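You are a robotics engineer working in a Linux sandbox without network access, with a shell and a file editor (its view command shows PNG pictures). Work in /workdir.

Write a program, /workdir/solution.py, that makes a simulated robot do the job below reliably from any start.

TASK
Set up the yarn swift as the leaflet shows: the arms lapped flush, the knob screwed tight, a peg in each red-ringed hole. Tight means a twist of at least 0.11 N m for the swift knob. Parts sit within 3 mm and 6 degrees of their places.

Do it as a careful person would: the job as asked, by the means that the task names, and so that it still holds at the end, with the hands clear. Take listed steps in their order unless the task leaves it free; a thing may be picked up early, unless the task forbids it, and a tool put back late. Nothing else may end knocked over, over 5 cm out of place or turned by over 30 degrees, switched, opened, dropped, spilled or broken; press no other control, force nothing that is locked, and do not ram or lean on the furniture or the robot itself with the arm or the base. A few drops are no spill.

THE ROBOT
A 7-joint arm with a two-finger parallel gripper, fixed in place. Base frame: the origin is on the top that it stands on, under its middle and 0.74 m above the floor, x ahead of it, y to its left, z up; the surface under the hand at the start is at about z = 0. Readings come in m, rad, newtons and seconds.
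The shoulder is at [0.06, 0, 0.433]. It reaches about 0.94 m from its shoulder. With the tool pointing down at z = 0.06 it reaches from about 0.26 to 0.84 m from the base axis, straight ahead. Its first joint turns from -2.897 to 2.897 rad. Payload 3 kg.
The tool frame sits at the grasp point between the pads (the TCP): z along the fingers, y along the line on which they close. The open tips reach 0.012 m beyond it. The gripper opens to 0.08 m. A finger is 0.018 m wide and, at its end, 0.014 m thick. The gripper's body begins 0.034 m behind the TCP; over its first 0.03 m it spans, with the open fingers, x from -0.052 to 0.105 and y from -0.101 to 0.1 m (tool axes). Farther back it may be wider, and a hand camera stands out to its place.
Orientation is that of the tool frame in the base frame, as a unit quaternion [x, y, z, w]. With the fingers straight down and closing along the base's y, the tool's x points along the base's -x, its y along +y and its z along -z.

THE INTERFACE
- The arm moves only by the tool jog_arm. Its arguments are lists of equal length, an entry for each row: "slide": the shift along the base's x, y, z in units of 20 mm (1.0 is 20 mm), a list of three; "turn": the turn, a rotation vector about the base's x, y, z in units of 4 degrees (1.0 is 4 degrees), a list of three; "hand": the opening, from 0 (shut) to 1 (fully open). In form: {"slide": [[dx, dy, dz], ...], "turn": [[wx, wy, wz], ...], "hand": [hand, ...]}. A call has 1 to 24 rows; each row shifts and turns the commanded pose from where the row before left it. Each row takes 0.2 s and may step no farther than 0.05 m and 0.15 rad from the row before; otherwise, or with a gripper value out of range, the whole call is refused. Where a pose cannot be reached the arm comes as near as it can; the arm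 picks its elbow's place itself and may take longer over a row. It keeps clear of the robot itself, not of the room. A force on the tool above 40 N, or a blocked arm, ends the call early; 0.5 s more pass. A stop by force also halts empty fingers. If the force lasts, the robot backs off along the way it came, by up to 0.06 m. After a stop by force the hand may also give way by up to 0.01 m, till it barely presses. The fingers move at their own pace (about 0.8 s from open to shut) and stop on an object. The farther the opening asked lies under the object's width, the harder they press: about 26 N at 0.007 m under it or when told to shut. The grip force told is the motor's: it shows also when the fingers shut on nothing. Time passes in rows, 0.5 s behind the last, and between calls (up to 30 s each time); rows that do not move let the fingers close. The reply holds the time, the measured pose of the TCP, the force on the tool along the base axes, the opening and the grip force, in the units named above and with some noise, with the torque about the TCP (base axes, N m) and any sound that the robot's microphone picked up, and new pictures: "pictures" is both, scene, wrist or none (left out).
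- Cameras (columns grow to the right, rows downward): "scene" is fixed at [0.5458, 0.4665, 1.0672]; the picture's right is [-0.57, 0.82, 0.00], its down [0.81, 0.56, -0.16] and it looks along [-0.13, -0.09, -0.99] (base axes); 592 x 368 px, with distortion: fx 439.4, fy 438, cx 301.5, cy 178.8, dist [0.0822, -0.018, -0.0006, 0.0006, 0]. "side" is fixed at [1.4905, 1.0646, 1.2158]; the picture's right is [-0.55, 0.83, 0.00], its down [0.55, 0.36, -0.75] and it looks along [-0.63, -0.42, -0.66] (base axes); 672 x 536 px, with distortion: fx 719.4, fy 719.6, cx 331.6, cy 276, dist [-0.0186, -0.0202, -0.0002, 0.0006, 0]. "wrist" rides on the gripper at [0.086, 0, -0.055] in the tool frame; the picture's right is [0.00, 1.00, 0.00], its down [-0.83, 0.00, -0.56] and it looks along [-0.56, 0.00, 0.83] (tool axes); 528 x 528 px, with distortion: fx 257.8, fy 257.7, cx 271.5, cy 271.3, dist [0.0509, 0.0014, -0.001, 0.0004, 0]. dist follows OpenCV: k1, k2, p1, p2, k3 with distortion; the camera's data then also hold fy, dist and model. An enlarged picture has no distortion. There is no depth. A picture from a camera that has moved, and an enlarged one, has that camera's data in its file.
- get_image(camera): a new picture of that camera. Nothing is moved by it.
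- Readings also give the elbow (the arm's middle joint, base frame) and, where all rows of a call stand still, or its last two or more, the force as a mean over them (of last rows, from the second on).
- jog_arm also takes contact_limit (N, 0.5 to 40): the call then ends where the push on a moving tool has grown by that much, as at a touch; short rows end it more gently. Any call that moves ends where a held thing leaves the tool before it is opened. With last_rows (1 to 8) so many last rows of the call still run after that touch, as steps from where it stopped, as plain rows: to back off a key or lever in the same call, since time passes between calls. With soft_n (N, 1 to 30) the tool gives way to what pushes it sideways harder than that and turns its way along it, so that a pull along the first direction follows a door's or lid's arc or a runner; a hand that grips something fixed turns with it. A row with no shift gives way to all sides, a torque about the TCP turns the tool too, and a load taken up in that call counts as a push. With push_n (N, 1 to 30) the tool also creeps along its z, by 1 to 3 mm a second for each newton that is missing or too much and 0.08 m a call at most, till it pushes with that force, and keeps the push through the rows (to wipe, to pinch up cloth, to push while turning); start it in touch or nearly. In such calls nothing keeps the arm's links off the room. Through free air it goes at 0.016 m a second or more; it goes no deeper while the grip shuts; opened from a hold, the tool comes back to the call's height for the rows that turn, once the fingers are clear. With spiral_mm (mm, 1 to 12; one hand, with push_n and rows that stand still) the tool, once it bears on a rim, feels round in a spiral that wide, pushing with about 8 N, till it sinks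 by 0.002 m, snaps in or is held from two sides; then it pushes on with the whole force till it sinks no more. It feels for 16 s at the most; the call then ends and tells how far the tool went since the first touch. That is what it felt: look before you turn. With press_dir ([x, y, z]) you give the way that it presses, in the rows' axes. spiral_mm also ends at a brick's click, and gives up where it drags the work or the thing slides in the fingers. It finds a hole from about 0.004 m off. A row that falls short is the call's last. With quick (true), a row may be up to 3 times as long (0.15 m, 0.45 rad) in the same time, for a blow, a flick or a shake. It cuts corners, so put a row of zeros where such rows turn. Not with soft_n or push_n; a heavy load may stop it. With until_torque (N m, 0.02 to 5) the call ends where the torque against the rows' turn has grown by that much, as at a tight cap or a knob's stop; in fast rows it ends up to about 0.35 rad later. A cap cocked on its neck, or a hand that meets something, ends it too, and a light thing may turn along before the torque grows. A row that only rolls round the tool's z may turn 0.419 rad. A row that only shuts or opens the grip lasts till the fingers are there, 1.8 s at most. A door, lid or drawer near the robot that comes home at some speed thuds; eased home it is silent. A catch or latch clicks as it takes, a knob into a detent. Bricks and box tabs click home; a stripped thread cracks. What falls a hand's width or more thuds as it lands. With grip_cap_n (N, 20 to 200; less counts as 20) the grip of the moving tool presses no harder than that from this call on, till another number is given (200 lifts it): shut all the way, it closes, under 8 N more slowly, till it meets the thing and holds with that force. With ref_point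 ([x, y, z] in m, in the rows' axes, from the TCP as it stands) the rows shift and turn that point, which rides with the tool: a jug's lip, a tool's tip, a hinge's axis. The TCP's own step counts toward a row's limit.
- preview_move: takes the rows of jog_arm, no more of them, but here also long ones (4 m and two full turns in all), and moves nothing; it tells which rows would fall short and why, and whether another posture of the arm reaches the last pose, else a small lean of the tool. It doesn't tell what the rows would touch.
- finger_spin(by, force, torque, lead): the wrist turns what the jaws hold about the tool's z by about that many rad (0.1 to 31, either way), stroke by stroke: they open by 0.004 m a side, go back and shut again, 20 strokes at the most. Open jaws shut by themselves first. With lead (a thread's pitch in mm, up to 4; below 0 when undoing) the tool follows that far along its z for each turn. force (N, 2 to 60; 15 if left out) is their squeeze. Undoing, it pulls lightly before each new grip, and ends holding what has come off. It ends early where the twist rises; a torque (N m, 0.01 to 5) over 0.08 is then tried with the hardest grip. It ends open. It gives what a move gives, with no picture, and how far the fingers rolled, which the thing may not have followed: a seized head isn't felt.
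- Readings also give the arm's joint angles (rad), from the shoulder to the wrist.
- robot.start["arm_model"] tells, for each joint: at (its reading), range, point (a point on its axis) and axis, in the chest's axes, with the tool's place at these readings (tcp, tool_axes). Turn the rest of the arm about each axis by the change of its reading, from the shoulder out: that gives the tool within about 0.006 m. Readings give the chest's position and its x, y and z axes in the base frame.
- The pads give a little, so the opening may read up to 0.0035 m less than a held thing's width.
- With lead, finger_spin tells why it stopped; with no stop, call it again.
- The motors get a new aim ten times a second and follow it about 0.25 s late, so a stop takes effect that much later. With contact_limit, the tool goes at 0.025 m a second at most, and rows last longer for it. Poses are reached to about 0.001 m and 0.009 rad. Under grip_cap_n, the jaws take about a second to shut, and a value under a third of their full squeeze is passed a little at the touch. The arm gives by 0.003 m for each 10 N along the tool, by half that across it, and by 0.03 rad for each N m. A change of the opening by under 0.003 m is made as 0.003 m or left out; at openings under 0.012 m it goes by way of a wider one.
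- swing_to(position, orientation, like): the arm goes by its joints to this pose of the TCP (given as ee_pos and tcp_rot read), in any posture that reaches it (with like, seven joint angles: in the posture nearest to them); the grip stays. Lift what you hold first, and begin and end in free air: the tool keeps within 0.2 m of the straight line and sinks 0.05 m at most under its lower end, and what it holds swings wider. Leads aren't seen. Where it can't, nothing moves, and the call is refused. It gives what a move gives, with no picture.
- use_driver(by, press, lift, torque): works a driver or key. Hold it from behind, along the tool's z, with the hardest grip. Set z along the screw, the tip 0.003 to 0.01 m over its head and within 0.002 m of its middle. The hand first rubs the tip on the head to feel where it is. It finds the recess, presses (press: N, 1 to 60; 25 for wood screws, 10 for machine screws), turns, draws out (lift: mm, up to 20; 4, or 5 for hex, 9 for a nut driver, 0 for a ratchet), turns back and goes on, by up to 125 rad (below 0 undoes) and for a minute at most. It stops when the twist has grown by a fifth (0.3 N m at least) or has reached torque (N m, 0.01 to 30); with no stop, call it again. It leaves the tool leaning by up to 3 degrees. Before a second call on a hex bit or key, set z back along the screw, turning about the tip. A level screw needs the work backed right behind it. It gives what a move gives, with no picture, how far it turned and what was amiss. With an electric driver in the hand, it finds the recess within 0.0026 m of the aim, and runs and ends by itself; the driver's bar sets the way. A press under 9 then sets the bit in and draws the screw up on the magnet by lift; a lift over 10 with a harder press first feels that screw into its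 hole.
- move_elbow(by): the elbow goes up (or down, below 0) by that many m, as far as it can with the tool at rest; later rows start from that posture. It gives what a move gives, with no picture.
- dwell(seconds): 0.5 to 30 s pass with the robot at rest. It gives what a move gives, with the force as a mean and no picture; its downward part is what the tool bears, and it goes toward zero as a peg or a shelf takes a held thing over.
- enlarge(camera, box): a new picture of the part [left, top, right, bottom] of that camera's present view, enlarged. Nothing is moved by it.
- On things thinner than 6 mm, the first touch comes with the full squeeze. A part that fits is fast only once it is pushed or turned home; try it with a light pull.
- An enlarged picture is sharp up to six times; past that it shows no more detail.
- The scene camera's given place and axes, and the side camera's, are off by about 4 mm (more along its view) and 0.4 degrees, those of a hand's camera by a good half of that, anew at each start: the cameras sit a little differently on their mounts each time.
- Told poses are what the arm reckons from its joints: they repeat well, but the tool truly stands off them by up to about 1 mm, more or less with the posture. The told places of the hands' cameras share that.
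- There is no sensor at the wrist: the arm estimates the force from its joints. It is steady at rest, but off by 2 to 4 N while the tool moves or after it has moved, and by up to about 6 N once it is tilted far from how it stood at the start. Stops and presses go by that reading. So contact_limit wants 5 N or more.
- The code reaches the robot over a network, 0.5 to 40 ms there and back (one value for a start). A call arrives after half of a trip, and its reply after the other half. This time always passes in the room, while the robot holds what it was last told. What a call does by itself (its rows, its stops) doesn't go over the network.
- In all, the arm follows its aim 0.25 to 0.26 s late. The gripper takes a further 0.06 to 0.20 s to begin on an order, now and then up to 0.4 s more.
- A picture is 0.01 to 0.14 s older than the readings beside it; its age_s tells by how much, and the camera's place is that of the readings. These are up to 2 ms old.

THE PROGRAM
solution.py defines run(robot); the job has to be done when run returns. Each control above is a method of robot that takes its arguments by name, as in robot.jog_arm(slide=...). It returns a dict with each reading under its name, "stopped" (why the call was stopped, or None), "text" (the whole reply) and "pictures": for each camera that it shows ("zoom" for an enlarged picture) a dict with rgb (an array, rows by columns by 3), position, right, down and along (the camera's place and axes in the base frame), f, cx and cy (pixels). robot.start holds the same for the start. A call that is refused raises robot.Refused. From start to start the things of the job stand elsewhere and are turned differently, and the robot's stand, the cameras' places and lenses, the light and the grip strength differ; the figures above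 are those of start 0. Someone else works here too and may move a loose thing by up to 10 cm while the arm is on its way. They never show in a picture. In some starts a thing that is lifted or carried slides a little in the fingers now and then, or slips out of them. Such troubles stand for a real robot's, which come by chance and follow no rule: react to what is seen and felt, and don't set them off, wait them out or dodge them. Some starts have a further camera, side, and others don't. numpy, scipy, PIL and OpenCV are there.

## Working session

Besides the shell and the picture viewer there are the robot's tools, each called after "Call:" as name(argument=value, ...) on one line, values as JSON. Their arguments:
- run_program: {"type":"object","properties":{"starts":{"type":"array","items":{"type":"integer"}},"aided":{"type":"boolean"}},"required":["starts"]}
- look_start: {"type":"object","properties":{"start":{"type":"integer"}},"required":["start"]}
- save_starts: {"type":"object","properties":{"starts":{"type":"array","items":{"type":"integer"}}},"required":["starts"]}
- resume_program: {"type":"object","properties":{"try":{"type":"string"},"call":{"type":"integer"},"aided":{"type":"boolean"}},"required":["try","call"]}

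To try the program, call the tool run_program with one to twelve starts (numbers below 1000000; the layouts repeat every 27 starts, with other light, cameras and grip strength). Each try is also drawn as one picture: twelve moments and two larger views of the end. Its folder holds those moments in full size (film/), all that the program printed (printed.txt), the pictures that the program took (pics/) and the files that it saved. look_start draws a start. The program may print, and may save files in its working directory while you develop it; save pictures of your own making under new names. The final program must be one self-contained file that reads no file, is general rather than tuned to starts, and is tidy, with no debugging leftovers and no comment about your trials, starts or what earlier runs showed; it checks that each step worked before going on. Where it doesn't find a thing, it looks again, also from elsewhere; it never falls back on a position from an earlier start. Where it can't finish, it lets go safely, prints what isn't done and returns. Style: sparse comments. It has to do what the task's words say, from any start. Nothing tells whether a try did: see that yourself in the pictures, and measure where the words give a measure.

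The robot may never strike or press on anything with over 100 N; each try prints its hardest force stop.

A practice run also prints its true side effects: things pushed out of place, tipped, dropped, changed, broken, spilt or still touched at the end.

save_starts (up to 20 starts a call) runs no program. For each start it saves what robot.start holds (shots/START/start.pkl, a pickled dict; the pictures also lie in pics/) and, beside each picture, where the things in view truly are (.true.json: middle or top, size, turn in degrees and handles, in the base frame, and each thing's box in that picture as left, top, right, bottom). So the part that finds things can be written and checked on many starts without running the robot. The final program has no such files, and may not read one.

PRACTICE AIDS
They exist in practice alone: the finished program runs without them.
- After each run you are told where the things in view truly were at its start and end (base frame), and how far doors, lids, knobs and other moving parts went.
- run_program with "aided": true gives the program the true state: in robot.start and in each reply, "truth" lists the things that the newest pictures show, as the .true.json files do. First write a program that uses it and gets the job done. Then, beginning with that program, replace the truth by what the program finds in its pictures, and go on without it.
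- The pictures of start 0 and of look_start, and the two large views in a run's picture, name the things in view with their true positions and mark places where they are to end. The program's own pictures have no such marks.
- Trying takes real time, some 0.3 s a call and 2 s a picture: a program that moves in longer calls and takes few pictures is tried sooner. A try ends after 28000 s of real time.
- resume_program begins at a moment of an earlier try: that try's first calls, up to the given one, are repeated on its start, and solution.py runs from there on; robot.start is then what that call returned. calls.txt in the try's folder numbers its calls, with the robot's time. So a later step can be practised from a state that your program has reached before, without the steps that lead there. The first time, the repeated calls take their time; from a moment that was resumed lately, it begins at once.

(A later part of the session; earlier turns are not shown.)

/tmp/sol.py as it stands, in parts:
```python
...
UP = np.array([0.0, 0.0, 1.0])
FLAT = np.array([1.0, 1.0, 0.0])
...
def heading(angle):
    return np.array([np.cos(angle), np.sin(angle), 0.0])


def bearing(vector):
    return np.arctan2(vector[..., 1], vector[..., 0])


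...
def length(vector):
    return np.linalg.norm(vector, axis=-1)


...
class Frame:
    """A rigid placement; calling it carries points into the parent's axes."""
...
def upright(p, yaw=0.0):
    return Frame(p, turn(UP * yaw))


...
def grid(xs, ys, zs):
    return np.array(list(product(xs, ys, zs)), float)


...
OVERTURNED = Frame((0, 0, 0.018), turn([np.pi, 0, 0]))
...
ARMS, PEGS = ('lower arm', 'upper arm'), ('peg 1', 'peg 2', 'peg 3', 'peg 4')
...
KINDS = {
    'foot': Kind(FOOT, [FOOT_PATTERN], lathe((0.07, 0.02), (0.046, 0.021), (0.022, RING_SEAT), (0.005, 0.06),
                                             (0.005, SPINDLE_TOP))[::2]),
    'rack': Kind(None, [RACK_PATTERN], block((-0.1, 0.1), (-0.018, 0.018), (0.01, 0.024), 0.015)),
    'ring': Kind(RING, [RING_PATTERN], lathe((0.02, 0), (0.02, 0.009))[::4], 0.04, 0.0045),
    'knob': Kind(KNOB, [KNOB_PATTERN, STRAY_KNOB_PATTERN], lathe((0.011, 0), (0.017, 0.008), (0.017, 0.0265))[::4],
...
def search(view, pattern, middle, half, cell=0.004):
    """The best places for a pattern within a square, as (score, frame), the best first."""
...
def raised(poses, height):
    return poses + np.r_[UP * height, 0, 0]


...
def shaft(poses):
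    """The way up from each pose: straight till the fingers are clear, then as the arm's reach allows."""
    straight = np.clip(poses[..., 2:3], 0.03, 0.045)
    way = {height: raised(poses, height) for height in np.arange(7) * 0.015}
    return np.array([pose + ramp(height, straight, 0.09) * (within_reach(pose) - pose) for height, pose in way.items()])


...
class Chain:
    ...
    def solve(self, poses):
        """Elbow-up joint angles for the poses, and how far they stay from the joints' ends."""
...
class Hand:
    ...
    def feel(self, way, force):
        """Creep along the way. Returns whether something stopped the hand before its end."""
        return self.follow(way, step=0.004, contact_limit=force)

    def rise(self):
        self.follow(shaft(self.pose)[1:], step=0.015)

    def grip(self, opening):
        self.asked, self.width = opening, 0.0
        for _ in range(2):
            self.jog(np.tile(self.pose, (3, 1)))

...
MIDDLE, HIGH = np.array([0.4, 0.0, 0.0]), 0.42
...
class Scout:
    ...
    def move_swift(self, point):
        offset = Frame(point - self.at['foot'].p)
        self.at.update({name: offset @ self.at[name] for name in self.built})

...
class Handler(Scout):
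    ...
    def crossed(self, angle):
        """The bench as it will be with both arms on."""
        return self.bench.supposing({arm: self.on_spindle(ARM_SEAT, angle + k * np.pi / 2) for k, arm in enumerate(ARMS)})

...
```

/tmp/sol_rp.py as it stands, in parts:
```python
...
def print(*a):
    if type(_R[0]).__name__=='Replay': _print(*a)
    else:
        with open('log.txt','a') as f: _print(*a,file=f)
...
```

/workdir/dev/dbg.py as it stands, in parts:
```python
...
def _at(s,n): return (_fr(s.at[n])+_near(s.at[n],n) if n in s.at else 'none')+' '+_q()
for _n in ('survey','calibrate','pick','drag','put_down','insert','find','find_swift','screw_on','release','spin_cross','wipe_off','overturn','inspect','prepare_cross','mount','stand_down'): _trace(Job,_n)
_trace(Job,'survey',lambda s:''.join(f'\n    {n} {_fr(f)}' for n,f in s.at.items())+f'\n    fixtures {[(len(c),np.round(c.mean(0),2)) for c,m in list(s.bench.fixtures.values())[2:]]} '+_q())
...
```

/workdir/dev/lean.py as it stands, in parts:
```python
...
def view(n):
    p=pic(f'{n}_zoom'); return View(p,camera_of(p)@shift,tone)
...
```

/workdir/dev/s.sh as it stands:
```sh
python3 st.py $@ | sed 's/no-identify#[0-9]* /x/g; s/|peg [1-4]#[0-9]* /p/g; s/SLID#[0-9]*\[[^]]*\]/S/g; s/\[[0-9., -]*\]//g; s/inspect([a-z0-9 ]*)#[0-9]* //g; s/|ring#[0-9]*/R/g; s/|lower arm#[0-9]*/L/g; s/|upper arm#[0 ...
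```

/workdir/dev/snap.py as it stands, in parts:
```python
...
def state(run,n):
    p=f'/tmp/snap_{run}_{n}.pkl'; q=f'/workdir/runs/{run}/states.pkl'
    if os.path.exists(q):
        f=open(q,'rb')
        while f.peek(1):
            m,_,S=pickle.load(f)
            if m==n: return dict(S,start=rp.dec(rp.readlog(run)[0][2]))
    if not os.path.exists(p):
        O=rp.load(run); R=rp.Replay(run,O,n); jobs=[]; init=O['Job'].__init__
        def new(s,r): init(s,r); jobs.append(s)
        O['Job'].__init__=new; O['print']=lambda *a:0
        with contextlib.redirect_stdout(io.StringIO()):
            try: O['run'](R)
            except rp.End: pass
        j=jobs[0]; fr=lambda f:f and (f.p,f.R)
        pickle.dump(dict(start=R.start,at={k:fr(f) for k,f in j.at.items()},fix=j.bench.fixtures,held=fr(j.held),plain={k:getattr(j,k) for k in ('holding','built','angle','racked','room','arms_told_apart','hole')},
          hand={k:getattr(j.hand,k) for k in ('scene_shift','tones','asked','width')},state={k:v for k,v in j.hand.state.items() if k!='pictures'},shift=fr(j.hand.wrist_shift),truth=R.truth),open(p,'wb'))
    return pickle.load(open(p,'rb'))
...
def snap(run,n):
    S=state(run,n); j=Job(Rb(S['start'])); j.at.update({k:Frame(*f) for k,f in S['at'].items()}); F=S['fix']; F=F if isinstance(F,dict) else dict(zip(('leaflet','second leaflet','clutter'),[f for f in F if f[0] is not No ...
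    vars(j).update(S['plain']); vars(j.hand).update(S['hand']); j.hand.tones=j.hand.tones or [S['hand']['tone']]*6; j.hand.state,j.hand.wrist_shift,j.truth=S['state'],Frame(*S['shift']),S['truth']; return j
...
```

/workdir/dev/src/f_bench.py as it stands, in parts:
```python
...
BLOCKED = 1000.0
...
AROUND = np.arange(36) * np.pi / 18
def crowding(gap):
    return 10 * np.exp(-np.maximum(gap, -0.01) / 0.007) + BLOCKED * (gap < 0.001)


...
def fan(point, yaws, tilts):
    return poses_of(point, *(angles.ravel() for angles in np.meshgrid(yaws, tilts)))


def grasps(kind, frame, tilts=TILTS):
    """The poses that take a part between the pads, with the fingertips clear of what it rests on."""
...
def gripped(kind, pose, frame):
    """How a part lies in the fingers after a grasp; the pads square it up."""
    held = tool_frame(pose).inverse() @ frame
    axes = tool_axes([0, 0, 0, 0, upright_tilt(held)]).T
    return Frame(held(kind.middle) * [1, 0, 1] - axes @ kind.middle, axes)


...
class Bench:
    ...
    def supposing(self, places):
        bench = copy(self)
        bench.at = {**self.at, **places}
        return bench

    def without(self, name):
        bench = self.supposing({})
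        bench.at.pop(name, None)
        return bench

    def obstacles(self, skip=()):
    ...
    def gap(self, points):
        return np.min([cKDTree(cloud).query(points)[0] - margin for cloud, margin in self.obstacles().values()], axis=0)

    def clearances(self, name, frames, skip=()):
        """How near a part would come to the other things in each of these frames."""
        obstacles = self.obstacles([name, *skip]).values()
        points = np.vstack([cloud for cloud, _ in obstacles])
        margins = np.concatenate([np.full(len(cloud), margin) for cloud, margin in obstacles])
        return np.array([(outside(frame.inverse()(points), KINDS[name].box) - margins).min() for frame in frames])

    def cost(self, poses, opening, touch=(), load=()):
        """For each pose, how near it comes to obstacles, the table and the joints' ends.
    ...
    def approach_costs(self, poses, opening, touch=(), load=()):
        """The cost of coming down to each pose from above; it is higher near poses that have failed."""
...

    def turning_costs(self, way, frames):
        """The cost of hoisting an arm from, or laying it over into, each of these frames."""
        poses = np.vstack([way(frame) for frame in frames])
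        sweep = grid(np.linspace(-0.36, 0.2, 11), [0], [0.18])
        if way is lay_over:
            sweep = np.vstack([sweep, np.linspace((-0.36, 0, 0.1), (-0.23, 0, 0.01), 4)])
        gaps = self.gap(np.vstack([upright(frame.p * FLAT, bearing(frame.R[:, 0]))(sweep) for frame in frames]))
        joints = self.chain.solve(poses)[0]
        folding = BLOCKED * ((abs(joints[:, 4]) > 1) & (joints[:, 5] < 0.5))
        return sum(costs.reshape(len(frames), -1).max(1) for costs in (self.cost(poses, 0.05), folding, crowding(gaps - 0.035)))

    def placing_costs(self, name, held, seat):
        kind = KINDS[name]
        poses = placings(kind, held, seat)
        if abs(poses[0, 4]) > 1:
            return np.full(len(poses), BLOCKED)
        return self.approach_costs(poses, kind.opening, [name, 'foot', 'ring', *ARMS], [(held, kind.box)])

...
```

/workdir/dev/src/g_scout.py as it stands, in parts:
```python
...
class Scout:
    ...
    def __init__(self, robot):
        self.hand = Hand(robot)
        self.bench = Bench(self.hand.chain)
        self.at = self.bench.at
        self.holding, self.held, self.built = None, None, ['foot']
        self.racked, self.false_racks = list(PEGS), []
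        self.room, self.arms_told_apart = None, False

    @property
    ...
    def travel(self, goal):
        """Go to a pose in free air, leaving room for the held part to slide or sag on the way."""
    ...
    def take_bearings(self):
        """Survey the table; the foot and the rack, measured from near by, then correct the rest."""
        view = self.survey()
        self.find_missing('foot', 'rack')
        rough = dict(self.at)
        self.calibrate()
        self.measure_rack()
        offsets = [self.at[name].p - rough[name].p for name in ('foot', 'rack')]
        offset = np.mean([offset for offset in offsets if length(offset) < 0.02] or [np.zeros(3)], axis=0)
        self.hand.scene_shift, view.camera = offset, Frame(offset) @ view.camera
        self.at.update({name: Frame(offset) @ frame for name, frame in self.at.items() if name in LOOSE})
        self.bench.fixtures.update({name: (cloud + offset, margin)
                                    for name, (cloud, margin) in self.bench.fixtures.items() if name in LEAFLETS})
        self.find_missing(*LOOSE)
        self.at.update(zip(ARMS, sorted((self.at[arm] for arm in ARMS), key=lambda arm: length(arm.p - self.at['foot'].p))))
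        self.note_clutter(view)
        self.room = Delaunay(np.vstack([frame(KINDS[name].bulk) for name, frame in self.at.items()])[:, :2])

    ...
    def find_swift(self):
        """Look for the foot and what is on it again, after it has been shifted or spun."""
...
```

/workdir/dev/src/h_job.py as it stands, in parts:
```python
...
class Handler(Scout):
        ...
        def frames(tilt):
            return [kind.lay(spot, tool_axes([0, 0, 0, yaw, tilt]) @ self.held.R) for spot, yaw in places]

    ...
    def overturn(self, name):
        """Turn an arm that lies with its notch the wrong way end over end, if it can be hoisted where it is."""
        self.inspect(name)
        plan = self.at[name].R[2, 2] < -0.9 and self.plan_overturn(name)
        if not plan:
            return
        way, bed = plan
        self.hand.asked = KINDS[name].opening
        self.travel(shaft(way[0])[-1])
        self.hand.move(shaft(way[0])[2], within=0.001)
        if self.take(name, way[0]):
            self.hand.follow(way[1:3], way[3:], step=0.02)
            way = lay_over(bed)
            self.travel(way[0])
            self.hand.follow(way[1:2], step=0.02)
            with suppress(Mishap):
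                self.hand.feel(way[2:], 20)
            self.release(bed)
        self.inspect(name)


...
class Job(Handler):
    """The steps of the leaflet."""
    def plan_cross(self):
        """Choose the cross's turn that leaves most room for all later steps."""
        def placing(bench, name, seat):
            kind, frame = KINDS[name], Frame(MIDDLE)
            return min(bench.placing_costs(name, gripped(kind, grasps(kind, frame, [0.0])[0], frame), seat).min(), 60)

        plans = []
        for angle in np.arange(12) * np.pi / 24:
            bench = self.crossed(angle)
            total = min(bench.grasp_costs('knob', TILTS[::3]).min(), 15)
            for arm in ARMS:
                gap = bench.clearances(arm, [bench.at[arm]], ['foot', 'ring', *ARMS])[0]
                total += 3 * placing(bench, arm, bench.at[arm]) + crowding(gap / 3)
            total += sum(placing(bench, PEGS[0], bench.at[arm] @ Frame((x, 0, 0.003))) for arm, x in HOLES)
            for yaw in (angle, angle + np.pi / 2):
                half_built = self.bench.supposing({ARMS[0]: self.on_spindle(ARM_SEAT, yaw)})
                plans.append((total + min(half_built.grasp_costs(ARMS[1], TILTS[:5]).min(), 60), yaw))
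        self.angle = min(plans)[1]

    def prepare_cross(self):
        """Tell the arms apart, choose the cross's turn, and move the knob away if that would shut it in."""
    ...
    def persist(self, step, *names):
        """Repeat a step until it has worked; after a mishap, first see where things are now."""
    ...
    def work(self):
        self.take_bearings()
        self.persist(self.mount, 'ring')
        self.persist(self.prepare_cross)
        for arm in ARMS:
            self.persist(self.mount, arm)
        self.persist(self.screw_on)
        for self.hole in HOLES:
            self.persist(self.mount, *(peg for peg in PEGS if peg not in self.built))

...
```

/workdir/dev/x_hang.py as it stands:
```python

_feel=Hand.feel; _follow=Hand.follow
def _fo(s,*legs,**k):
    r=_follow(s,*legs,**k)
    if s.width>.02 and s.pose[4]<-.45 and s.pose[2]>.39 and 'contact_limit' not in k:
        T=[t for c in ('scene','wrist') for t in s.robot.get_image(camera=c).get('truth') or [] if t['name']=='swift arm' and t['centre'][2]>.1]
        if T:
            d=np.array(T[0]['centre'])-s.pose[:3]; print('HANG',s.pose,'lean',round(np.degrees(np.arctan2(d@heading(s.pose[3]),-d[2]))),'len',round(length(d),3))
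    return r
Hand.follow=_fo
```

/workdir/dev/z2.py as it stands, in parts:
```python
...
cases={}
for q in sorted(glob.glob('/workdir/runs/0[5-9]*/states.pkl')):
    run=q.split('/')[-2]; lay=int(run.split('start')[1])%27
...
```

```bash
cd /workdir/dev; sed -n '1,75p' ../runs/089_start3/log.txt | cut -c1-200; grep -n "plan upper" ../runs/089_start3/log.txt | head -12
```

```text
  > survey[] #0 t0
 survey[] #9 ->  
    foot [496.  16.   0.] y0.0 t[0. 0.]
    rack [688. 176.   0.] y48.0 t[0. 0.]
    peg 1 [642.8 125.8   9. ] y48.0 t[0. 0.]
    peg 2 [672.9 159.3   9. ] y48.0 t[0. 0.]
    peg 3 [703.1 192.7   9. ] y48.0 t[0. 0.]
    peg 4 [733.2 226.2   9. ] y48.0 t[0. 0.]
    lower arm [ 372. -188.    0.] y148.5 t[0. 0.]
    upper arm [ 236. -252.    0.] y139.5 t[0. 0.]
    ring [704.  28.   0.] y0.0 t[0. 0.]
    knob [696. -68.   0.] y0.0 t[0. 0.]
    fixtures [(316, array([0.32, 0.27, 0.12]))] q[0.67, 0.32, 0.32, 0.28, 0.31]
  > calibrate[] #9 t10.4
   #18 MOVED swift foot [0.484, 0.024, 0.041] [0.493, 0.103, 0.041]
   #19 MOVED swift foot [0.493, 0.103, 0.041] [0.495, 0.123, 0.041]
   > find['foot'] #42 t53.3
 calibrate[] #78 ->  [ 0.785  -1.719  -0.6956] [-0.0027  0.002   0.0017] [494.5 123.1   0. ] y-1.3 t[0. 0.] truth [0.495, 0.123, 0.041] y153.0 t0 q[0.14, 0.98]
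take_bearings[] #84 ->  scene [-9.0944  8.201   0.    ] rack [678.9 184.2   0. ] y45.1 t[0. 0.] q[0.31, 0.07, 0.98, 0.05, 0.06, 0.98, 0.29, 0.29, 0.31]
> mount['ring'] #84 t104.7
 > pick['ring'] #84 t104.7
  plan ring 5.4 [0.6949 0.0362 0.0136 1.5708 0.    ] cpu 3.3
  locate['ring'] #92 -> True [695.9  33.1   0. ] y0.1 t[0. 0.] truth [0.696, 0.033, 0.005] y-50.0 t0 q[0.97, 0.97] pose [0.6951 0.0358 0.1035 1.5708 0.0014] q3 0.026
  locate['ring'] #95 -> True [696.1  33.6   0. ] y0.6 t[0. 0.] truth [0.696, 0.033, 0.005] y-50.0 t0 q[0.98, 0.98] pose [0.6961 0.0331 0.0441 1.5708 0.0014] q3 0.026
 > insert[] #100 t135.8
  measure_held[] #106 -> True [ 1.3 -0.  13.2] up [-0.3  0.2] q[0.98] pose [ 0.495   0.1231  0.1099  1.0472 -0.0037] q3 0.019
  measure_foot[] #107 -> True [494.6 123.    0. ] y-1.3 t[0. 0.] truth [0.495, 0.123, 0.041] y153.0 t0 q[0.88]
   #109 t147.3 jog_arm [0.4955, 0.1248, 0.0534] F [-0.8, -1.8, -0.2] op 0.0388 stopped in row 14: the force on the tool changed by as much as was asked; the commanded po []  
  > release[] #109 t147.3
 leave[] #114 ->  q[0.89] fit [494.5 123.4  40.2] y0.2 t[1.2 1.4]
> prepare_cross[] #114 t152.9
 > inspect['lower arm'] #114 t152.9
  locate['lower arm'] #122 -> True [ 359.8 -182.8    0. ] y149.5 t[0. 0.] truth [0.36, -0.183, 0.009] y-31.0 t0 q[0.88, 0.88, 0.46, 0.26, 0.17, 0.77, 0.78] pose [ 0.3629 -0.1812  0.1707  1.0472  0.008
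 plan_cross[] #122 ->  82
> mount['lower arm'] #122 t161.8
 > overturn['lower arm'] #122 t161.8
  > inspect['lower arm'] #122 t161.8
   locate['lower arm'] #129 -> True [ 225.  -249.7   18. ] y139.7 t[0. 0.] truth [0.225, -0.25, 0.009] y140.0 t180 q[0.97, 0.97, 0.97, 0.2, 0.21, 0.88, 0.87] pose [ 0.2448 -0.2693  0.17    1.049  -0.0
HANG [ 0.3546 -0.3594  0.4999 -0.7075 -0.4996] lean 15 len 0.171
HANG [ 0.3546 -0.3595  0.4994 -0.709  -0.5047] lean 15 len 0.171
HANG [ 0.7099  0.0979  0.5002  1.0473 -0.5036] lean 14 len 0.171
HANG [ 0.7104  0.0966  0.4095  1.0496 -0.7802] lean 29 len 0.171
  > release[] #165 t267.5
  > inspect['lower arm'] #168 t272.3
   locate['lower arm'] #175 -> True [627.6 -45.7   0. ] y-119.9 t[0. 0.] truth [0.628, -0.046, 0.009] y60.0 t0 q[0.99, 0.99, 0.99, 0.24, 0.23, 0.97, 0.6] pose [ 0.6253 -0.0505  0.1696  1.049  -0.    ]
 > pick['lower arm'] #175 t278.5
  plan lower arm 4.4 [ 0.6109 -0.0748  0.0144 -2.0931  0.1   ] cpu 0.7
  locate['lower arm'] #186 -> True [627.7 -46.4   0. ] y-120.0 t[0. 0.] truth [0.628, -0.046, 0.009] y60.0 t0 q[0.99, 0.99, 0.99, 0.29, 0.24, 0.94, 0.55] pose [ 0.6105 -0.0749  0.105  -2.0951  0.0968]
  locate['lower arm'] #190 -> True [627.8 -46.1   0. ] y-120.0 t[0. 0.] truth [0.628, -0.046, 0.009] y60.0 t0 q[0.99, 0.99, 0.99, 0.51, 0.99, 0.99, 0.43] pose [ 0.6112 -0.0751  0.0441 -2.0949  0.106 ]
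 > insert[] #195 t309.7
  measure_held[] #202 -> True [30.8 -0.1 21.8] up [ 9.  -0.1] q[1.0] pose [ 0.4896  0.0886  0.1301 -1.7053  0.1033] q3 0.087
  measure_held[] #206 -> True [30.8 -0.  21.8] up [ 9.  -0.1] q[0.99] pose [ 0.4905  0.0899  0.1132 -1.7027  0.1559] q3 0.206
  measure_foot[] #207 -> True [494.6 123.2   0. ] y-1.3 t[0. 0.] truth [0.495, 0.123, 0.041] y153.0 t0 q[1.0]
   #211 t327.5 jog_arm [0.491, 0.0894, 0.066] F [-1.2, -0.6, 0.6] op 0.0298 stopped in row 12: the force on the tool changed by as much as was asked; the commanded po []  
  > release[] #211 t327.5
 leave[] #217 ->  q[0.99] fit [495.3 123.2  49.5] y82.6 t[ 0.1 -0.2]
> mount['upper arm'] #217 t332.9
 > overturn['upper arm'] #217 t332.9
  > inspect['upper arm'] #217 t332.9
   locate['upper arm'] #226 -> True [ 359.8 -183.    18. ] y149.4 t[0. 0.] truth [0.36, -0.183, 0.009] y-31.0 t0 q[0.99, 0.99, 0.32, 0.17, 0.16, 0.91, 0.49] pose [ 0.3592 -0.1823  0.1698 -1.5736 -0.  
HANG [ 0.5057 -0.2697  0.5004 -0.5426 -0.5066] lean 10 len 0.172
HANG [ 0.5059 -0.2699  0.4999 -0.5422 -0.502 ] lean 10 len 0.172
HANG [ 0.5597 -0.0695  0.4999  0.8728 -0.4992] lean 9 len 0.172
HANG [ 0.5587 -0.0701  0.4101  0.8713 -0.7772] lean 25 len 0.172
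  > release[] #257 t416.8
  > inspect['upper arm'] #260 t421.6
   locate['upper arm'] #267 -> True [ 452.4 -196.1    0. ] y-129.7 t[0. 0.] truth [0.452, -0.196, 0.009] y-130.0 t180 q[0.99, 0.99, 0.99, 0.24, 0.16, 0.99, 0.99] pose [ 0.4491 -0.2002  0.1698  1.0472 
 > pick['upper arm'] #267 t428.2
  plan upper arm 200.2 [ 0.4735 -0.1707  0.0143  0.8785  0.    ] cpu 0.3
  > inspect['upper arm'] #267 t428.2
   locate['upper arm'] #271 -> True [ 452.7 -196.     0. ] y-129.6 t[0. 0.] truth [0.452, -0.196, 0.009] y-130.0 t180 q[0.99, 0.99, 0.99, 0.17, 0.22, 1.0, 1.0] pose [ 0.4529 -0.1959  0.1702  1.0472 -0
  > spin_cross[] #271 t432.8
   plan upper arm 200.2 [ 0.4737 -0.1706  0.0143  0.8789  0.    ] cpu 0.3
  plan upper arm 200.2 [ 0.4737 -0.1706  0.0143  0.8789  0.    ] cpu 0.3
  locate['upper arm'] #275 -> True [ 452.5 -196.1    0. ] y-129.7 t[0. 0.] truth [0.452, -0.196, 0.009] y-130.0 t180 q[0.99, 0.99, 0.99, 0.99, 0.99, 0.99, 0.99] pose [ 0.4733 -0.1708  0.1048  0.8754  
69:  plan upper arm 200.2 [ 0.4735 -0.1707  0.0143  0.8785  0.    ] cpu 0.3
73:   plan upper arm 200.2 [ 0.4737 -0.1706  0.0143  0.8789  0.    ] cpu 0.3
74:  plan upper arm 200.2 [ 0.4737 -0.1706  0.0143  0.8789  0.    ] cpu 0.3
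83:  plan upper arm 200.2 [ 0.4712 -0.1997  0.0143  0.8727  0.    ] cpu 0.3
87:   plan upper arm 200.2 [ 0.4714 -0.199   0.0143  0.878   0.    ] cpu 0.3
88:  plan upper arm 200.2 [ 0.4714 -0.199   0.0143  0.878   0.    ] cpu 0.3
97:  plan upper arm 200.2 [ 0.4712 -0.1997  0.0143  0.8727  0.    ] cpu 0.3
101:   plan upper arm 200.2 [ 0.4711 -0.2     0.0143  0.8792  0.    ] cpu 0.3
102:  plan upper arm 200.2 [ 0.4711 -0.2     0.0143  0.8792  0.    ] cpu 0.3
111:  plan upper arm 200.2 [ 0.4712 -0.1997  0.0143  0.8727  0.    ] cpu 0.3
115:   plan upper arm 200.2 [ 0.4714 -0.1996  0.0143  0.872   0.    ] cpu 0.3
116:  plan upper arm 200.2 [ 0.4714 -0.1996  0.0143  0.872   0.    ] cpu 0.3
```

View /workdir/runs/089_start3/film.png

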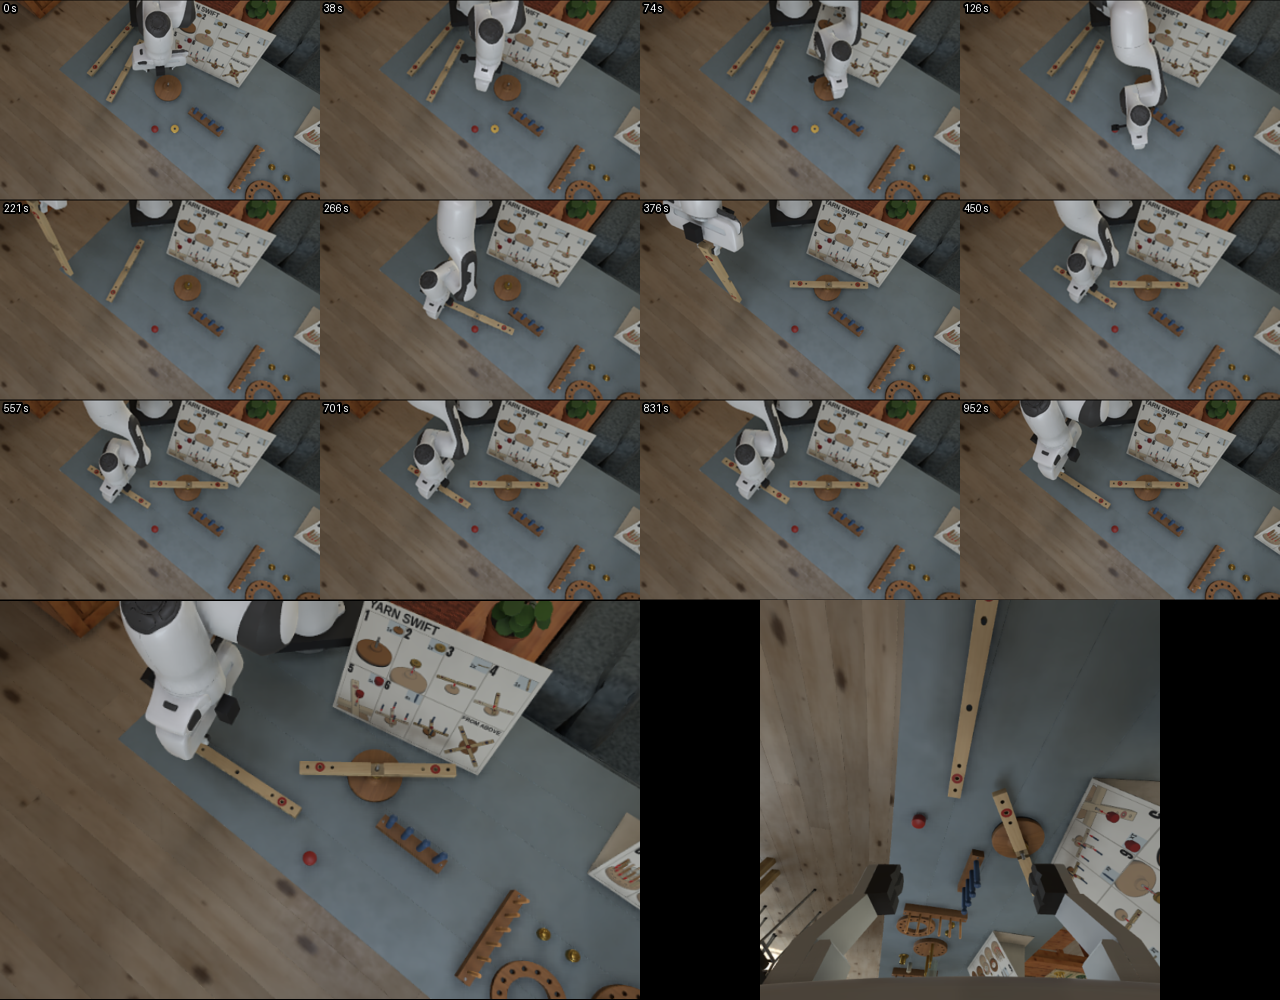

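```bash
cd /workdir/runs; ls 089_start3; echo; n=$(ls -d 0[3-8]*/log.txt | wc -l); echo logs $n; for f in 0[3-8]*/log.txt; do grep -H "MOVED swift foot" $f | tail -1; done | cut -c1-120; echo; grep -l "find\['foot'\]" 0[3-8]*/log.txt | wc -l
cd ../dev; cat > v5.py <<'E'
from snap import *
import glob,re,sys,time
cases={}
for q in sorted(glob.glob('/workdir/runs/0[5-9]*/states.pkl')):
    run=q.split('/')[-2]; lay=int(run.split('start')[1])%27
    if not os.path.exists(q.replace('states.pkl','log.txt')): continue
    t=open(q.replace('states.pkl','log.txt')).read()
    m=re.search(r"> prepare_cross\[\] #(\d+)",t)
    if 'survey' in t[:40] and m and "find['foot']" not in t: cases[lay]=(run,int(m.group(1)))
rng=np.random.default_rng(int(sys.argv[1]))
for lay,(run,n) in sorted(cases.items())[int(sys.argv[1])::2]:
    j=snap(run,n); home=j.at['foot'].p.copy(); out=[]
    for a in np.arange(8)*np.pi/4+rng.uniform(0,1):
        j.move_swift(home); p=home+0.1*heading(a)
        if j.bench.clearances('foot',[upright(p)],['ring'])[0]<0.005: out.append('.'); continue
        j.move_swift(p); best=1e9
        for angle in np.arange(12)*np.pi/24:
            b=j.crossed(angle); kind=KINDS[ARMS[0]]; fr=Frame(MIDDLE)
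            c=max(b.placing_costs(arm,gripped(kind,grasps(kind,fr,[0.])[0],fr),b.at[arm]).min() for arm in ARMS)
            best=min(best,c)
            if best<100: break
        out.append('o' if best<BLOCKED else 'X')
    print(lay,''.join(out),flush=True)
E
(python3 v5.py 0 > /tmp/v5a & python3 v5.py 1 > /tmp/v5b; wait); cat /tmp/v5a /tmp/v5b | sort -n | tr '\n' ' '
```

```text
calls.txt
film
film.png
log.pkl
log.txt
pics
printed.txt
solution.py
states.pkl

logs 180
034_start13/log.txt:   #10 MOVED swift foot [0.439, -0.394, 0.041] [0.384, -0.439, 0.041]
034_start38/log.txt:   #387 MOVED swift foot [0.365, -0.176, 0.044] [0.364, -0.175, 0.041]
035_start9/log.txt:   #244 MOVED swift foot [0.481, -0.075, 0.044] [0.482, -0.074, 0.041]
036_start1/log.txt:   #199 MOVED swift foot [0.563, 0.07, 0.041] [0.558, 0.072, 0.041]
036_start10/log.txt:   #220 MOVED swift foot [0.385, 0.291, 0.041] [0.382, 0.29, 0.041]
037_start24/log.txt:   #11 MOVED swift foot [0.279, -0.339, 0.041] [0.321, -0.274, 0.041]
037_start25/log.txt:   #17 MOVED swift foot [0.414, -0.136, 0.041] [0.439, -0.085, 0.041]
038_start8/log.txt:   #20 MOVED swift foot [0.414, -0.325, 0.041] [0.423, -0.375, 0.041]
039_start102/log.txt:   #16 MOVED swift foot [0.469, -0.064, 0.041] [0.41, -0.046, 0.041]
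039_start105/log.txt:   #12 MOVED swift foot [0.279, -0.339, 0.041] [0.229, -0.364, 0.041]
039_start109/log.txt:   #19 MOVED swift foot [0.494, 0.126, 0.041] [0.489, 0.131, 0.041]
040_start112/log.txt:   #18 MOVED swift foot [0.359, 0.358, 0.041] [0.413, 0.394, 0.041]
045_start134/log.txt:   #17 MOVED swift foot [0.44, 0.355, 0.041] [0.494, 0.322, 0.041]
046_start140/log.txt:   #279 MOVED swift foot [0.456, 0.257, 0.041] [0.459, 0.256, 0.041]
046_start141/log.txt:   #21 MOVED swift foot [0.564, 0.127, 0.041] [0.518, 0.155, 0.041]
050_start216/log.txt:   #20 MOVED swift foot [0.194, 0.435, 0.041] [0.184, 0.437, 0.041]
051_start158/log.txt:   #20 MOVED swift foot [0.234, 0.457, 0.041] [0.266, 0.388, 0.041]
051_start161/log.txt:   #198 MOVED swift foot [0.44, 0.355, 0.041] [0.442, 0.352, 0.041]
074_start309/log.txt:   #19 MOVED swift foot [0.597, -0.101, 0.041] [0.646, -0.077, 0.041]
089_start3/log.txt:   #19 MOVED swift foot [0.493, 0.103, 0.041] [0.495, 0.123, 0.041]

17
0 oooo..oo 1 ..oooooo 2 oooo.ooo 3 .X.oooo. 4 o..o..oo 5 ooooX..X 6 oooo..o. 7 ooo.XXoo 8 oooooooo 9 ooo.oXoo 10 ooX.Xooo 11 ooo....o 12 oooooooo 13 o..ooooo 14 oo...Xoo 15 oooo.XXo 16 oo...Xoo 17 ooo.o... 18 ooo.oooo 19 oooooo.. 20 ooooo.oo 21 oo...X.o 22 o....o.X 24 oXX.oooo 25 o..o.Xoo 26 o..X.ooo 
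```

```bash
cd /workdir/dev; python3 - <<'E'
p='src/f_bench.py'; s=open(p).read()
a=s[s.index("    def turning_costs"):s.index("    def placing_costs")]
b='''    def turning_costs(self, way, frames):
        """The cost of hoisting an arm from, or laying it over into, each of these frames.

        The arm sags between the pads, so its free end may swing out far beyond the hand.
        """
        def crowded(points):
            return crowding(self.gap(np.vstack([upright(f.p * FLAT, bearing(f.R[:, 0]))(points) for f in frames])) - 0.035)

        poses = np.vstack([way(frame) for frame in frames])
        joints = self.chain.solve(poses)[0]
        folding = (abs(joints[:, 4]) > 1) & (joints[:, 5] < 0.5)
        terms = [self.cost(poses, 0.05) + BLOCKED * folding, crowded(grid(np.linspace(-0.3, 0.2, 10), [0], [0.18]))]
        if way is lay_over:
            terms += [crowded(grid([-0.23], [0], [0.01])), crowded(np.linspace((-0.43, 0, 0.16), (-0.28, 0, 0.02), 5)) / 10]
        return sum(term.reshape(len(frames), -1).max(1) for term in terms)

'''
open(p,'w').write(s.replace(a,b))

p='src/g_scout.py'; s=open(p).read()
a="        self.room, self.arms_told_apart = None, False\n"
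b="        self.room, self.home, self.arms_told_apart = None, None, False\n"
assert a in s; s=s.replace(a,b)
a="        self.hand.scene_shift, view.camera = offset, Frame(offset) @ view.camera\n"
b=a+"        self.home = rough['foot'].p + offset\n"
assert a in s; s=s.replace(a,b)
open(p,'w').write(s)

p='src/h_job.py'; s=open(p).read()
a='''        """Choose the cross's turn that leaves most room for all later steps."""
'''
b='''        """Choose the cross's turn that leaves most room for all later steps. Returns their cost."""
'''
assert a in s; s=s.replace(a,b)
a='''        self.angle = min(plans)[1]

'''
b='''        cost, self.angle = min(plans)
        return cost

    def make_room(self):
        """Where the foot has been pushed into a tight spot, slide it back by its spindle."""
        hub = self.at['foot'].p
        way = np.linspace(hub, self.home, 5)[2:] + UP * 0.015
        if not 0.02 < length(self.home - hub) < 0.15 or self.bench.without(*self.built).gap(way).min() < 0.07:
            return True
        self.move_swift(self.home)
        roomy = self.plan_cross()
        self.move_swift(hub)
        starts = fan(hub + UP * 0.075, AROUND[::2], [0.0])
        goals = starts + np.r_[self.home - hub, 0, 0]
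        costs = sum(self.bench.approach_costs(poses, 0.04, self.built) for poses in (starts, goals))
        if costs.min() >= BLOCKED or self.plan_cross() < roomy + 40:
            return True
        start, goal = starts[np.argmin(costs)], goals[np.argmin(costs)]
        self.hand.asked = 0.04
        self.travel(shaft(start)[-1])
        if not self.hand.feel(shaft(start)[::-1], 10):
            self.hand.grip(0.0)
            self.hand.feel([goal], 15)
            self.move_swift(hub + (self.hand.pose - start)[:3] * FLAT)
            self.hand.grip(0.04)
        self.hand.rise()
        self.find_swift()
        return length(self.at['foot'].p - hub) > 0.02

'''
assert a in s; s=s.replace(a,b)
a='''        self.take_bearings()
        self.persist(self.mount, 'ring')
'''
b='''        self.take_bearings()
        self.persist(self.make_room)
        self.persist(self.mount, 'ring')
'''
assert a in s; s=s.replace(a,b)
open(p,'w').write(s)

p='src/f_bench.py'; s=open(p).read()
a='''    def without(self, name):
        bench = self.supposing({})
        bench.at.pop(name, None)
        return bench
'''
assert a in s
open(p,'w').write(s)
p='src/h_job.py'; s=open(p).read()
s=s.replace("self.bench.without(*self.built).gap(way)","self.bench.without('foot').gap(way)")
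open(p,'w').write(s)
E
sed -i "s/'prepare_cross','mount'/'prepare_cross','make_room','mount'/" dbg.py
cat > v6.py <<'E'
from snap import *
import glob,re,sys,time
cases={}
for q in sorted(glob.glob('/workdir/runs/0[5-9]*/states.pkl')):
    run=q.split('/')[-2]; lay=int(run.split('start')[1])%27
    if not os.path.exists(q.replace('states.pkl','log.txt')): continue
    t=open(q.replace('states.pkl','log.txt')).read()
    m=re.search(r"> mount\['ring'\] #(\d+)",t)
    if 'survey' in t[:40] and m and "find['foot']" not in t: cases[lay]=(run,int(m.group(1)))
rng=np.random.default_rng(int(sys.argv[1]))
class Go(Exception): pass
def go(*a): raise Go
for lay,(run,n) in sorted(cases.items())[int(sys.argv[1])::2]:
    j=snap(run,n); home=j.at['foot'].p.copy(); j.home=home; out=[]; j.travel=go; base=j.plan_cross()
    for a in np.arange(8)*np.pi/4+rng.uniform(0,1):
        j.move_swift(home); p=home+0.1*heading(a)
        if j.bench.without('foot').gap(p[None]+UP*.015)[0]<0.07: out.append('.'); continue
        j.move_swift(p); c=j.plan_cross()
        if c<base+25: out.append(f'{c:.0f}'); continue
        try: j.make_room(); out.append(f'{c:.0f}stay')
        except Go: out.append(f'{c:.0f}GO')
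    print(lay,f'base {base:.0f}:',' '.join(out),flush=True)
E
(timeout 400 python3 v6.py 0 > /tmp/v5a & timeout 400 python3 v6.py 1 > /tmp/v5b; wait); cat /tmp/v5a /tmp/v5b | sort -n
```

```text
0 base 11: 9 9 20 37stay . . 15 9
1 base 18: . . 34 20 17 11 12 25
2 base 70: 69 69 70 80 . 86 69 69
3 base 72: . 1263GO . 112GO 71 11 25 21
4 base 79: 76 . . 78 . . . 73
```

```bash
cd /workdir/dev; python3 - <<'E'
p='src/h_job.py'; s=open(p).read()
a='''            self.hand.feel([goal], 15)
'''
b='''            with suppress(Mishap):
                self.hand.feel([goal], 15)
'''
assert a in s; s=s.replace(a,b); open(p,'w').write(s)
E
cat > x_push.py <<'E'

_tb_=Job.take_bearings
def _tb2(s):
    _tb_(s); home=s.home.copy(); hub=s.at['foot'].p.copy()
    if length(home-hub)>.02: return print('already moved')
    for a in np.arange(16)*np.pi/8:
        s.move_swift(hub); p=hub+0.1*heading(a)
        if s.bench.without('foot').gap(np.linspace(hub,p,4)+UP*.015).min()<0.075: continue
        s.move_swift(p); best=1e9
        for angle in np.arange(12)*np.pi/24:
            b=s.crossed(angle); kind=KINDS[ARMS[0]]; fr=Frame(MIDDLE)
            best=min(best,max(b.placing_costs(arm,gripped(kind,grasps(kind,fr,[0.])[0],fr),b.at[arm]).min() for arm in ARMS))
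            if best<100: break
        if best>=BLOCKED: break
    else: p=None
    s.move_swift(hub); print('PUSH to',p)
    if p is not None:
        s.home=p; v=iter([0,100]); s.plan_cross=lambda:next(v); s.make_room(); del s.plan_cross; s.home=home
Job.take_bearings=_tb2
E
python3 build.py dbg.py x_push.py
```

```text
1892 lines
```

Call:
run_program(starts=[3,15,10,24], aided=true)

```text
start 3: the program ran to its end; ended at 742 s after 375 calls; force stops 0; side effects: none; picture: runs/090_start3/film.png
truly, at the start (base frame, m): swift foot middle [0.484, 0.024, 0.041], turned 153.0 degrees; thrust ring middle [0.696, 0.033, 0.005], turned -50.0 degrees; swift arm middle [0.36, -0.183, 0.009], turned -31.0 degrees; swift arm middle [0.225, -0.25, 0.009], turned 140.0 degrees; yarn peg middle [0.631, 0.136, 0.057], turned 45.0 degrees; yarn peg middle [0.663, 0.168, 0.057], turned 45.0 degrees; yarn peg middle [0.695, 0.2, 0.057], turned 45.0 degrees; yarn peg middle [0.727, 0.232, 0.057], turned 45.0 degrees; swift knob middle [0.689, -0.064, 0.014], turned 159.0 degrees; leaflet middle [0.323, 0.265, 0.133], turned 56.0 degrees
truly, at the end (base frame, m): swift foot middle [0.486, 0.026, 0.041], turned 164.0 degrees; thrust ring middle [0.486, 0.026, 0.045], turned -58.0 degrees; swift arm middle [0.485, 0.025, 0.058], turned -83.0 degrees; swift arm middle [0.486, 0.026, 0.058], turned -173.0 degrees; yarn peg middle [0.502, -0.114, 0.1], turned 103.0 degrees; yarn peg middle [0.469, 0.165, 0.1], turned 92.0 degrees; yarn peg middle [0.347, 0.009, 0.1], turned 42.0 degrees; yarn peg middle [0.625, 0.043, 0.1], turned -8.0 degrees; swift knob middle [0.486, 0.026, 0.082], turned 155.0 degrees; leaflet middle [0.323, 0.265,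 0.133], turned 56.0 degrees

start 15: the program ran to its end; ended at 864 s after 430 calls; force stops 0; side effects: none; picture: runs/090_start15/film.png
truly, at the start (base frame, m): swift foot middle [0.392, 0.361, 0.041], turned -127.0 degrees; thrust ring middle [0.242, 0.419, 0.005], turned 38.0 degrees; swift arm middle [0.644, 0.345, 0.009], turned 109.0 degrees; swift arm middle [0.803, 0.275, 0.009], turned -77.0 degrees; yarn peg middle [0.207, 0.3, 0.057], turned -180.0 degrees; yarn peg middle [0.162, 0.3, 0.057], turned -180.0 degrees; yarn peg middle [0.117, 0.3, 0.057], turned -180.0 degrees; yarn peg middle [0.072, 0.3, 0.057], turned -180.0 degrees; swift knob middle [0.112, 0.382, 0.014], turned -92.0 degrees; lantern cane middle [-0.12, 0.379, 0.047], turned -180.0 degrees; lantern cane middle [-0.12, 0.417, 0.047], turned -180.0 degrees; lantern cane middle [-0.12, 0.341, 0.047], turned -180.0 degrees; lantern cane middle [-0.12, 0.455, 0.047], turned -180.0 degrees; lantern cane middle [-0.12, 0.303, 0.047], turned -180.0 degrees; lantern cane middle [-0.12, 0.265, 0.047], turned -180.0 degrees; knurled nut middle [-0.21, 0.28, 0.009], turned -180.0 degrees
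truly, at the end (base frame, m): swift foot middle [0.425, 0.379, 0.041], turned -136.0 degrees; thrust ring middle [0.424, 0.379, 0.045], turned 32.0 degrees; swift arm middle [0.425, 0.38, 0.058], turned 52.0 degrees; swift arm middle [0.425, 0.379, 0.058], turned -38.0 degrees; yarn peg middle [0.339, 0.269, 0.1], turned -127.0 degrees; yarn peg middle [0.511, 0.49, 0.1], turned -158.0 degrees; yarn peg middle [0.535, 0.293, 0.1], turned 101.0 degrees; yarn peg middle [0.315, 0.466, 0.1], turned -147.0 degrees; swift knob middle [0.425, 0.379, 0.082], turned -142.0 degrees

start 10: the program ran to its end; ended at 747 s after 400 calls; force stops 0; side effects: none; picture: runs/090_start10/film.png
truly, at the start (base frame, m): 
truly, at the end (base frame, m): swift foot middle [0.387, 0.292, 0.041], turned -179.0 degrees; thrust ring middle [0.386, 0.292, 0.045], turned 59.0 degrees; swift arm middle [0.387, 0.291, 0.058], turned 139.0 degrees; swift arm middle [0.387, 0.292, 0.058], turned -131.0 degrees; yarn peg middle [0.492, 0.199, 0.1], turned -39.0 degrees; yarn peg middle [0.281, 0.384, 0.1], turned 139.0 degrees; yarn peg middle [0.479, 0.397, 0.1], turned 49.0 degrees; yarn peg middle [0.294, 0.187, 0.1], turned 90.0 degrees; swift knob middle [0.387, 0.292, 0.082], turned 68.0 degrees; leaflet middle [0.116, 0.393, 0.133], turned 100.0 degrees

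start 24: the program ran to its end; ended at 745 s after 408 calls; force stops 0; side effects: none; picture: runs/090_start24/film.png
truly, at the start (base frame, m): swift foot middle [0.279, -0.339, 0.041], turned 37.0 degrees; thrust ring middle [0.652, -0.427, 0.005], turned 91.0 degrees; swift arm middle [0.109, -0.31, 0.009], turned -96.0 degrees; swift arm middle [-0.01, -0.342, 0.009], turned 101.0 degrees; yarn peg middle [0.593, -0.3, 0.057], turned 0.0 degrees; yarn peg middle [0.638, -0.3, 0.057], turned 0.0 degrees; yarn peg middle [0.683, -0.3, 0.057], turned 0.0 degrees; yarn peg middle [0.728, -0.3, 0.057], turned 0.0 degrees; swift knob middle [0.724, -0.441, 0.014], turned -59.0 degrees; leaflet middle [0.384, -0.029, 0.133], turned 0.0 degrees; potted geranium middle [0.51, 0.35, 0.11], turned -90.0 degrees
truly, at the end (base frame, m): swift foot middle [0.28, -0.335, 0.041], turned 36.0 degrees; thrust ring middle [0.28, -0.334, 0.045], turned 91.0 degrees; swift arm middle [0.28, -0.334, 0.058], turned -106.0 degrees; swift arm middle [0.28, -0.334, 0.058], turned 164.0 degrees; yarn peg middle [0.241, -0.469, 0.1], turned 75.0 degrees; yarn peg middle [0.318, -0.199, 0.1], turned -106.0 degrees; yarn peg middle [0.414, -0.373, 0.1], turned -16.0 degrees; yarn peg middle [0.145, -0.295, 0.1], turned 2.0 degrees; swift knob middle [0.28, -0.335, 0.082], turned -66.0 degrees; leaflet middle [0.384, -0.029, 0.133], turned 0.0 degrees
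```

```bash
cd /workdir/dev; for s in 3 15 10 24; do echo == $s; sed -n '/take_bearings/,/mount..ring/p' ../runs/090_start$s/log.txt | cut -c1-170 | head -40; done; sh s.sh 090
```

```text
== 3
take_bearings[] #50 ->  scene [-10.3078   7.8171   0.    ] rack [679.  183.9   0. ] y45.2 t[0. 0.] q[0.34, 0.16, 0.95, 0.12, 0.14, 0.46, 0.21, 0.13, 0.94]
PUSH to [0.4844 0.1237 0.    ]
> make_room[] #50 t63.0
   #61 MOVED swift foot [0.484, 0.024, 0.041] [0.483, 0.108, 0.041]
   #61 t87.7 jog_arm [0.4845, 0.1098, 0.0739] F [2.0, 2.4, 0.7] op 0.0096 stopped in row 24: the force on the tool changed by as much as was asked; the commanded po []  
 > find_swift[] #64 t92.7
  measure_foot[] #67 -> True [483.5 108.    0. ] y3.5 t[0. 0.] truth [0.483, 0.108, 0.041] y159.0 t0 q[0.95]
> make_room[] #67 t96.5
 plan_cross[] #67 -> 55.69544587010148 158
 plan_cross[] #67 -> 1212.9114262958597 82
   #74 MOVED swift foot [0.483, 0.108, 0.041] [0.486, 0.026, 0.041]
 > find_swift[] #77 t148.5
  measure_foot[] #80 -> True [486.1  25.7   0. ] y3.5 t[0. 0.] truth [0.486, 0.026, 0.041] y165.0 t0 q[1.0]
> mount['ring'] #80 t152.2
== 15
take_bearings[] #54 ->  scene [-0.7198 13.4772  0.    ] rack [139. 300.   0.] y0.1 t[0. 0.] q[0.1, 0.11, 0.11, 0.11, 0.08, 0.09, 0.09, 0.09, 0.14, 0.74, 0.78, 0.28, 0.08,
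PUSH to [0.3913 0.2615 0.    ]
> make_room[] #54 t71.4
   #64 MOVED swift foot [0.392, 0.361, 0.041] [0.391, 0.269, 0.041]
   #65 MOVED swift foot [0.391, 0.269, 0.041] [0.391, 0.262, 0.041]
 > find_swift[] #68 t102.9
  measure_foot[] #72 -> True [390.3 262.7   0. ] y0.3 t[0. 0.] truth [0.391, 0.262, 0.041] y-134.0 t0 q[1.0]
> make_room[] #72 t107.7
 plan_cross[] #72 -> 72.69810813988899 52
 plan_cross[] #72 -> 1296.657478062751 68
   #79 MOVED swift foot [0.391, 0.262, 0.041] [0.392, 0.277, 0.041]
   #79 t146.2 jog_arm [0.3908, 0.2775, 0.074] F [-2.8, 2.0, 1.0] op 0.0096 stopped in row 6: the force on the tool changed by as much as was asked; the commanded pos []  
 > find_swift[] #82 t150.8
  measure_foot[] #85 -> True [390.6 276.9   0. ] y0.3 t[0. 0.] truth [0.391, 0.276, 0.041] y-135.0 t0 q[0.98]
> make_room[] #85 t154.5
 plan_cross[] #85 -> 72.69810813988899 52
 plan_cross[] #85 -> 164.58883035837846 45
   #87 MOVED swift foot [0.391, 0.276, 0.041] [0.411, 0.371, 0.041]
   #92 MOVED swift foot [0.411, 0.371, 0.041] [0.424, 0.379, 0.041]
 > find_swift[] #94 t201.9
  measure_foot[] #97 -> False [390.3 362.4   0. ] y0.3 t[0. 0.] truth [0.424, 0.379, 0.041] y-136.0 t0 q[0.0]
  > find['foot'] #97 t205.6
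  measure_foot[] #103 -> True [423.4 379.8   0. ] y0.3 t[0. 0.] truth [0.424, 0.379, 0.041] y-136.0 t0 q[1.0]
> mount['ring'] #103 t212.9
== 10
take_bearings[] #42 ->  scene [ 0.5031 -0.3444  0.    ] rack [349.8 609.    0. ] y90.0 t[0. 0.] q[0.77, 0.77, 0.26, 0.14, 0.18, 0.11, 0.76, 0.28, 0.16]
PUSH to [0.345  0.3827 0.    ]
> make_room[] #42 t56.2
 > find_swift[] #56 t88.9
  measure_foot[] #59 -> True [345.1 379.8   0. ] y2.3 t[0. 0.] q[0.97]
> make_room[] #59 t92.8
 plan_cross[] #59 -> 35.051560464096454 142
 plan_cross[] #59 -> 1080.049365352866 52
 > find_swift[] #69 t136.8
  measure_foot[] #72 -> True [384.5 291.9   0. ] y2.3 t[0. 0.] q[0.89]
> mount['ring'] #72 t140.7
== 24
take_bearings[] #43 ->  scene [-0.8606  8.3636  0.    ] rack [ 660.  -300.3    0. ] y-0.2 t[0. 0.] q[1.0, 0.07, 1.0, 0.29, 0.05, 1.0, 0.27, 0.07, 0.99]
PUSH to [ 0.3166 -0.2466  0.    ]
> make_room[] #43 t54.5
   #54 MOVED swift foot [0.278, -0.339, 0.041] [0.28, -0.335, 0.041]
   #54 t75.6 jog_arm [0.2794, -0.3351, 0.0747] F [1.2, 3.1, 0.0] op 0.0097 stopped in row 3: the force on the tool changed by as much as was asked; the commanded pos []  
 > find_swift[] #57 t80.1
  measure_foot[] #61 -> True [ 279.5 -334.3    0. ] y-0.7 t[0. 0.] truth [0.28, -0.335, 0.041] y37.0 t0 q[1.0]
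> make_room[] #61 t85.1
> mount['ring'] #61 t85.1
090_start10 find_swift()#56 R L U K pno-measure_cross#260 pppcalls 400
090_start15 find(rack)#45 MOVED(swift foot)#64 MOVED(swift foot)#65 MOVED(swift foot)#79 MOVED(swift foot)#87 MOVED(swift foot)#92 no-measure_foot#97 find(foot)#97 R L U spin_cross()#187 drag(upper arm)#187 K ppppcalls 430
090_start24 MOVED(swift foot)#54 R L S U S K MOVED(swift knob)#196 no-locate#198 find(knob)#200 pS w pppcalls 408
090_start3 MOVED(swift foot)#61 MOVED(swift foot)#74 R L U S K pppS w pcalls 375
```

```bash
cd /workdir/dev; python3 - <<'E'
p='src/h_job.py'; s=open(p).read()
a=s[s.index("            self.hand.grip(0.0)\n            with suppress(Mishap):\n                self.hand.feel([goal], 15)"):s.index("        self.hand.rise()\n        self.find_swift()\n        return length(self.at['foot'].p - hub)")]
print(a)
b='''            self.hand.grip(0.0)
            if self.hand.opening > 0.008:
                with suppress(Mishap):
                    self.hand.feel([raised(start, 0.006), raised(goal, 0.006), goal], 15)
                self.move_swift(hub + (self.hand.pose - start)[:3] * FLAT)
            self.hand.grip(0.04)
'''
s=s.replace(a,b).replace("slide it back by its spindle.","take it back by its spindle.")
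open(p,'w').write(s)
E
cat > x_flip2.py <<'E'

def _w(s):
    s.take_bearings(); s.persist(s.make_room); s.persist(s.mount,'ring'); s.persist(s.prepare_cross)
    a,b=ARMS; s.at[a],s.at[b]=s.at[b]@OVERTURNED,s.at[a]@OVERTURNED
    for arm in ARMS: s.persist(s.mount,arm)
_work=_w
E
python3 build.py dbg.py x_push.py x_flip2.py x_hang.py
```

```text
            self.hand.grip(0.0)
            with suppress(Mishap):
                self.hand.feel([goal], 15)
            self.move_swift(hub + (self.hand.pose - start)[:3] * FLAT)
            self.hand.grip(0.04)

1893 lines
```

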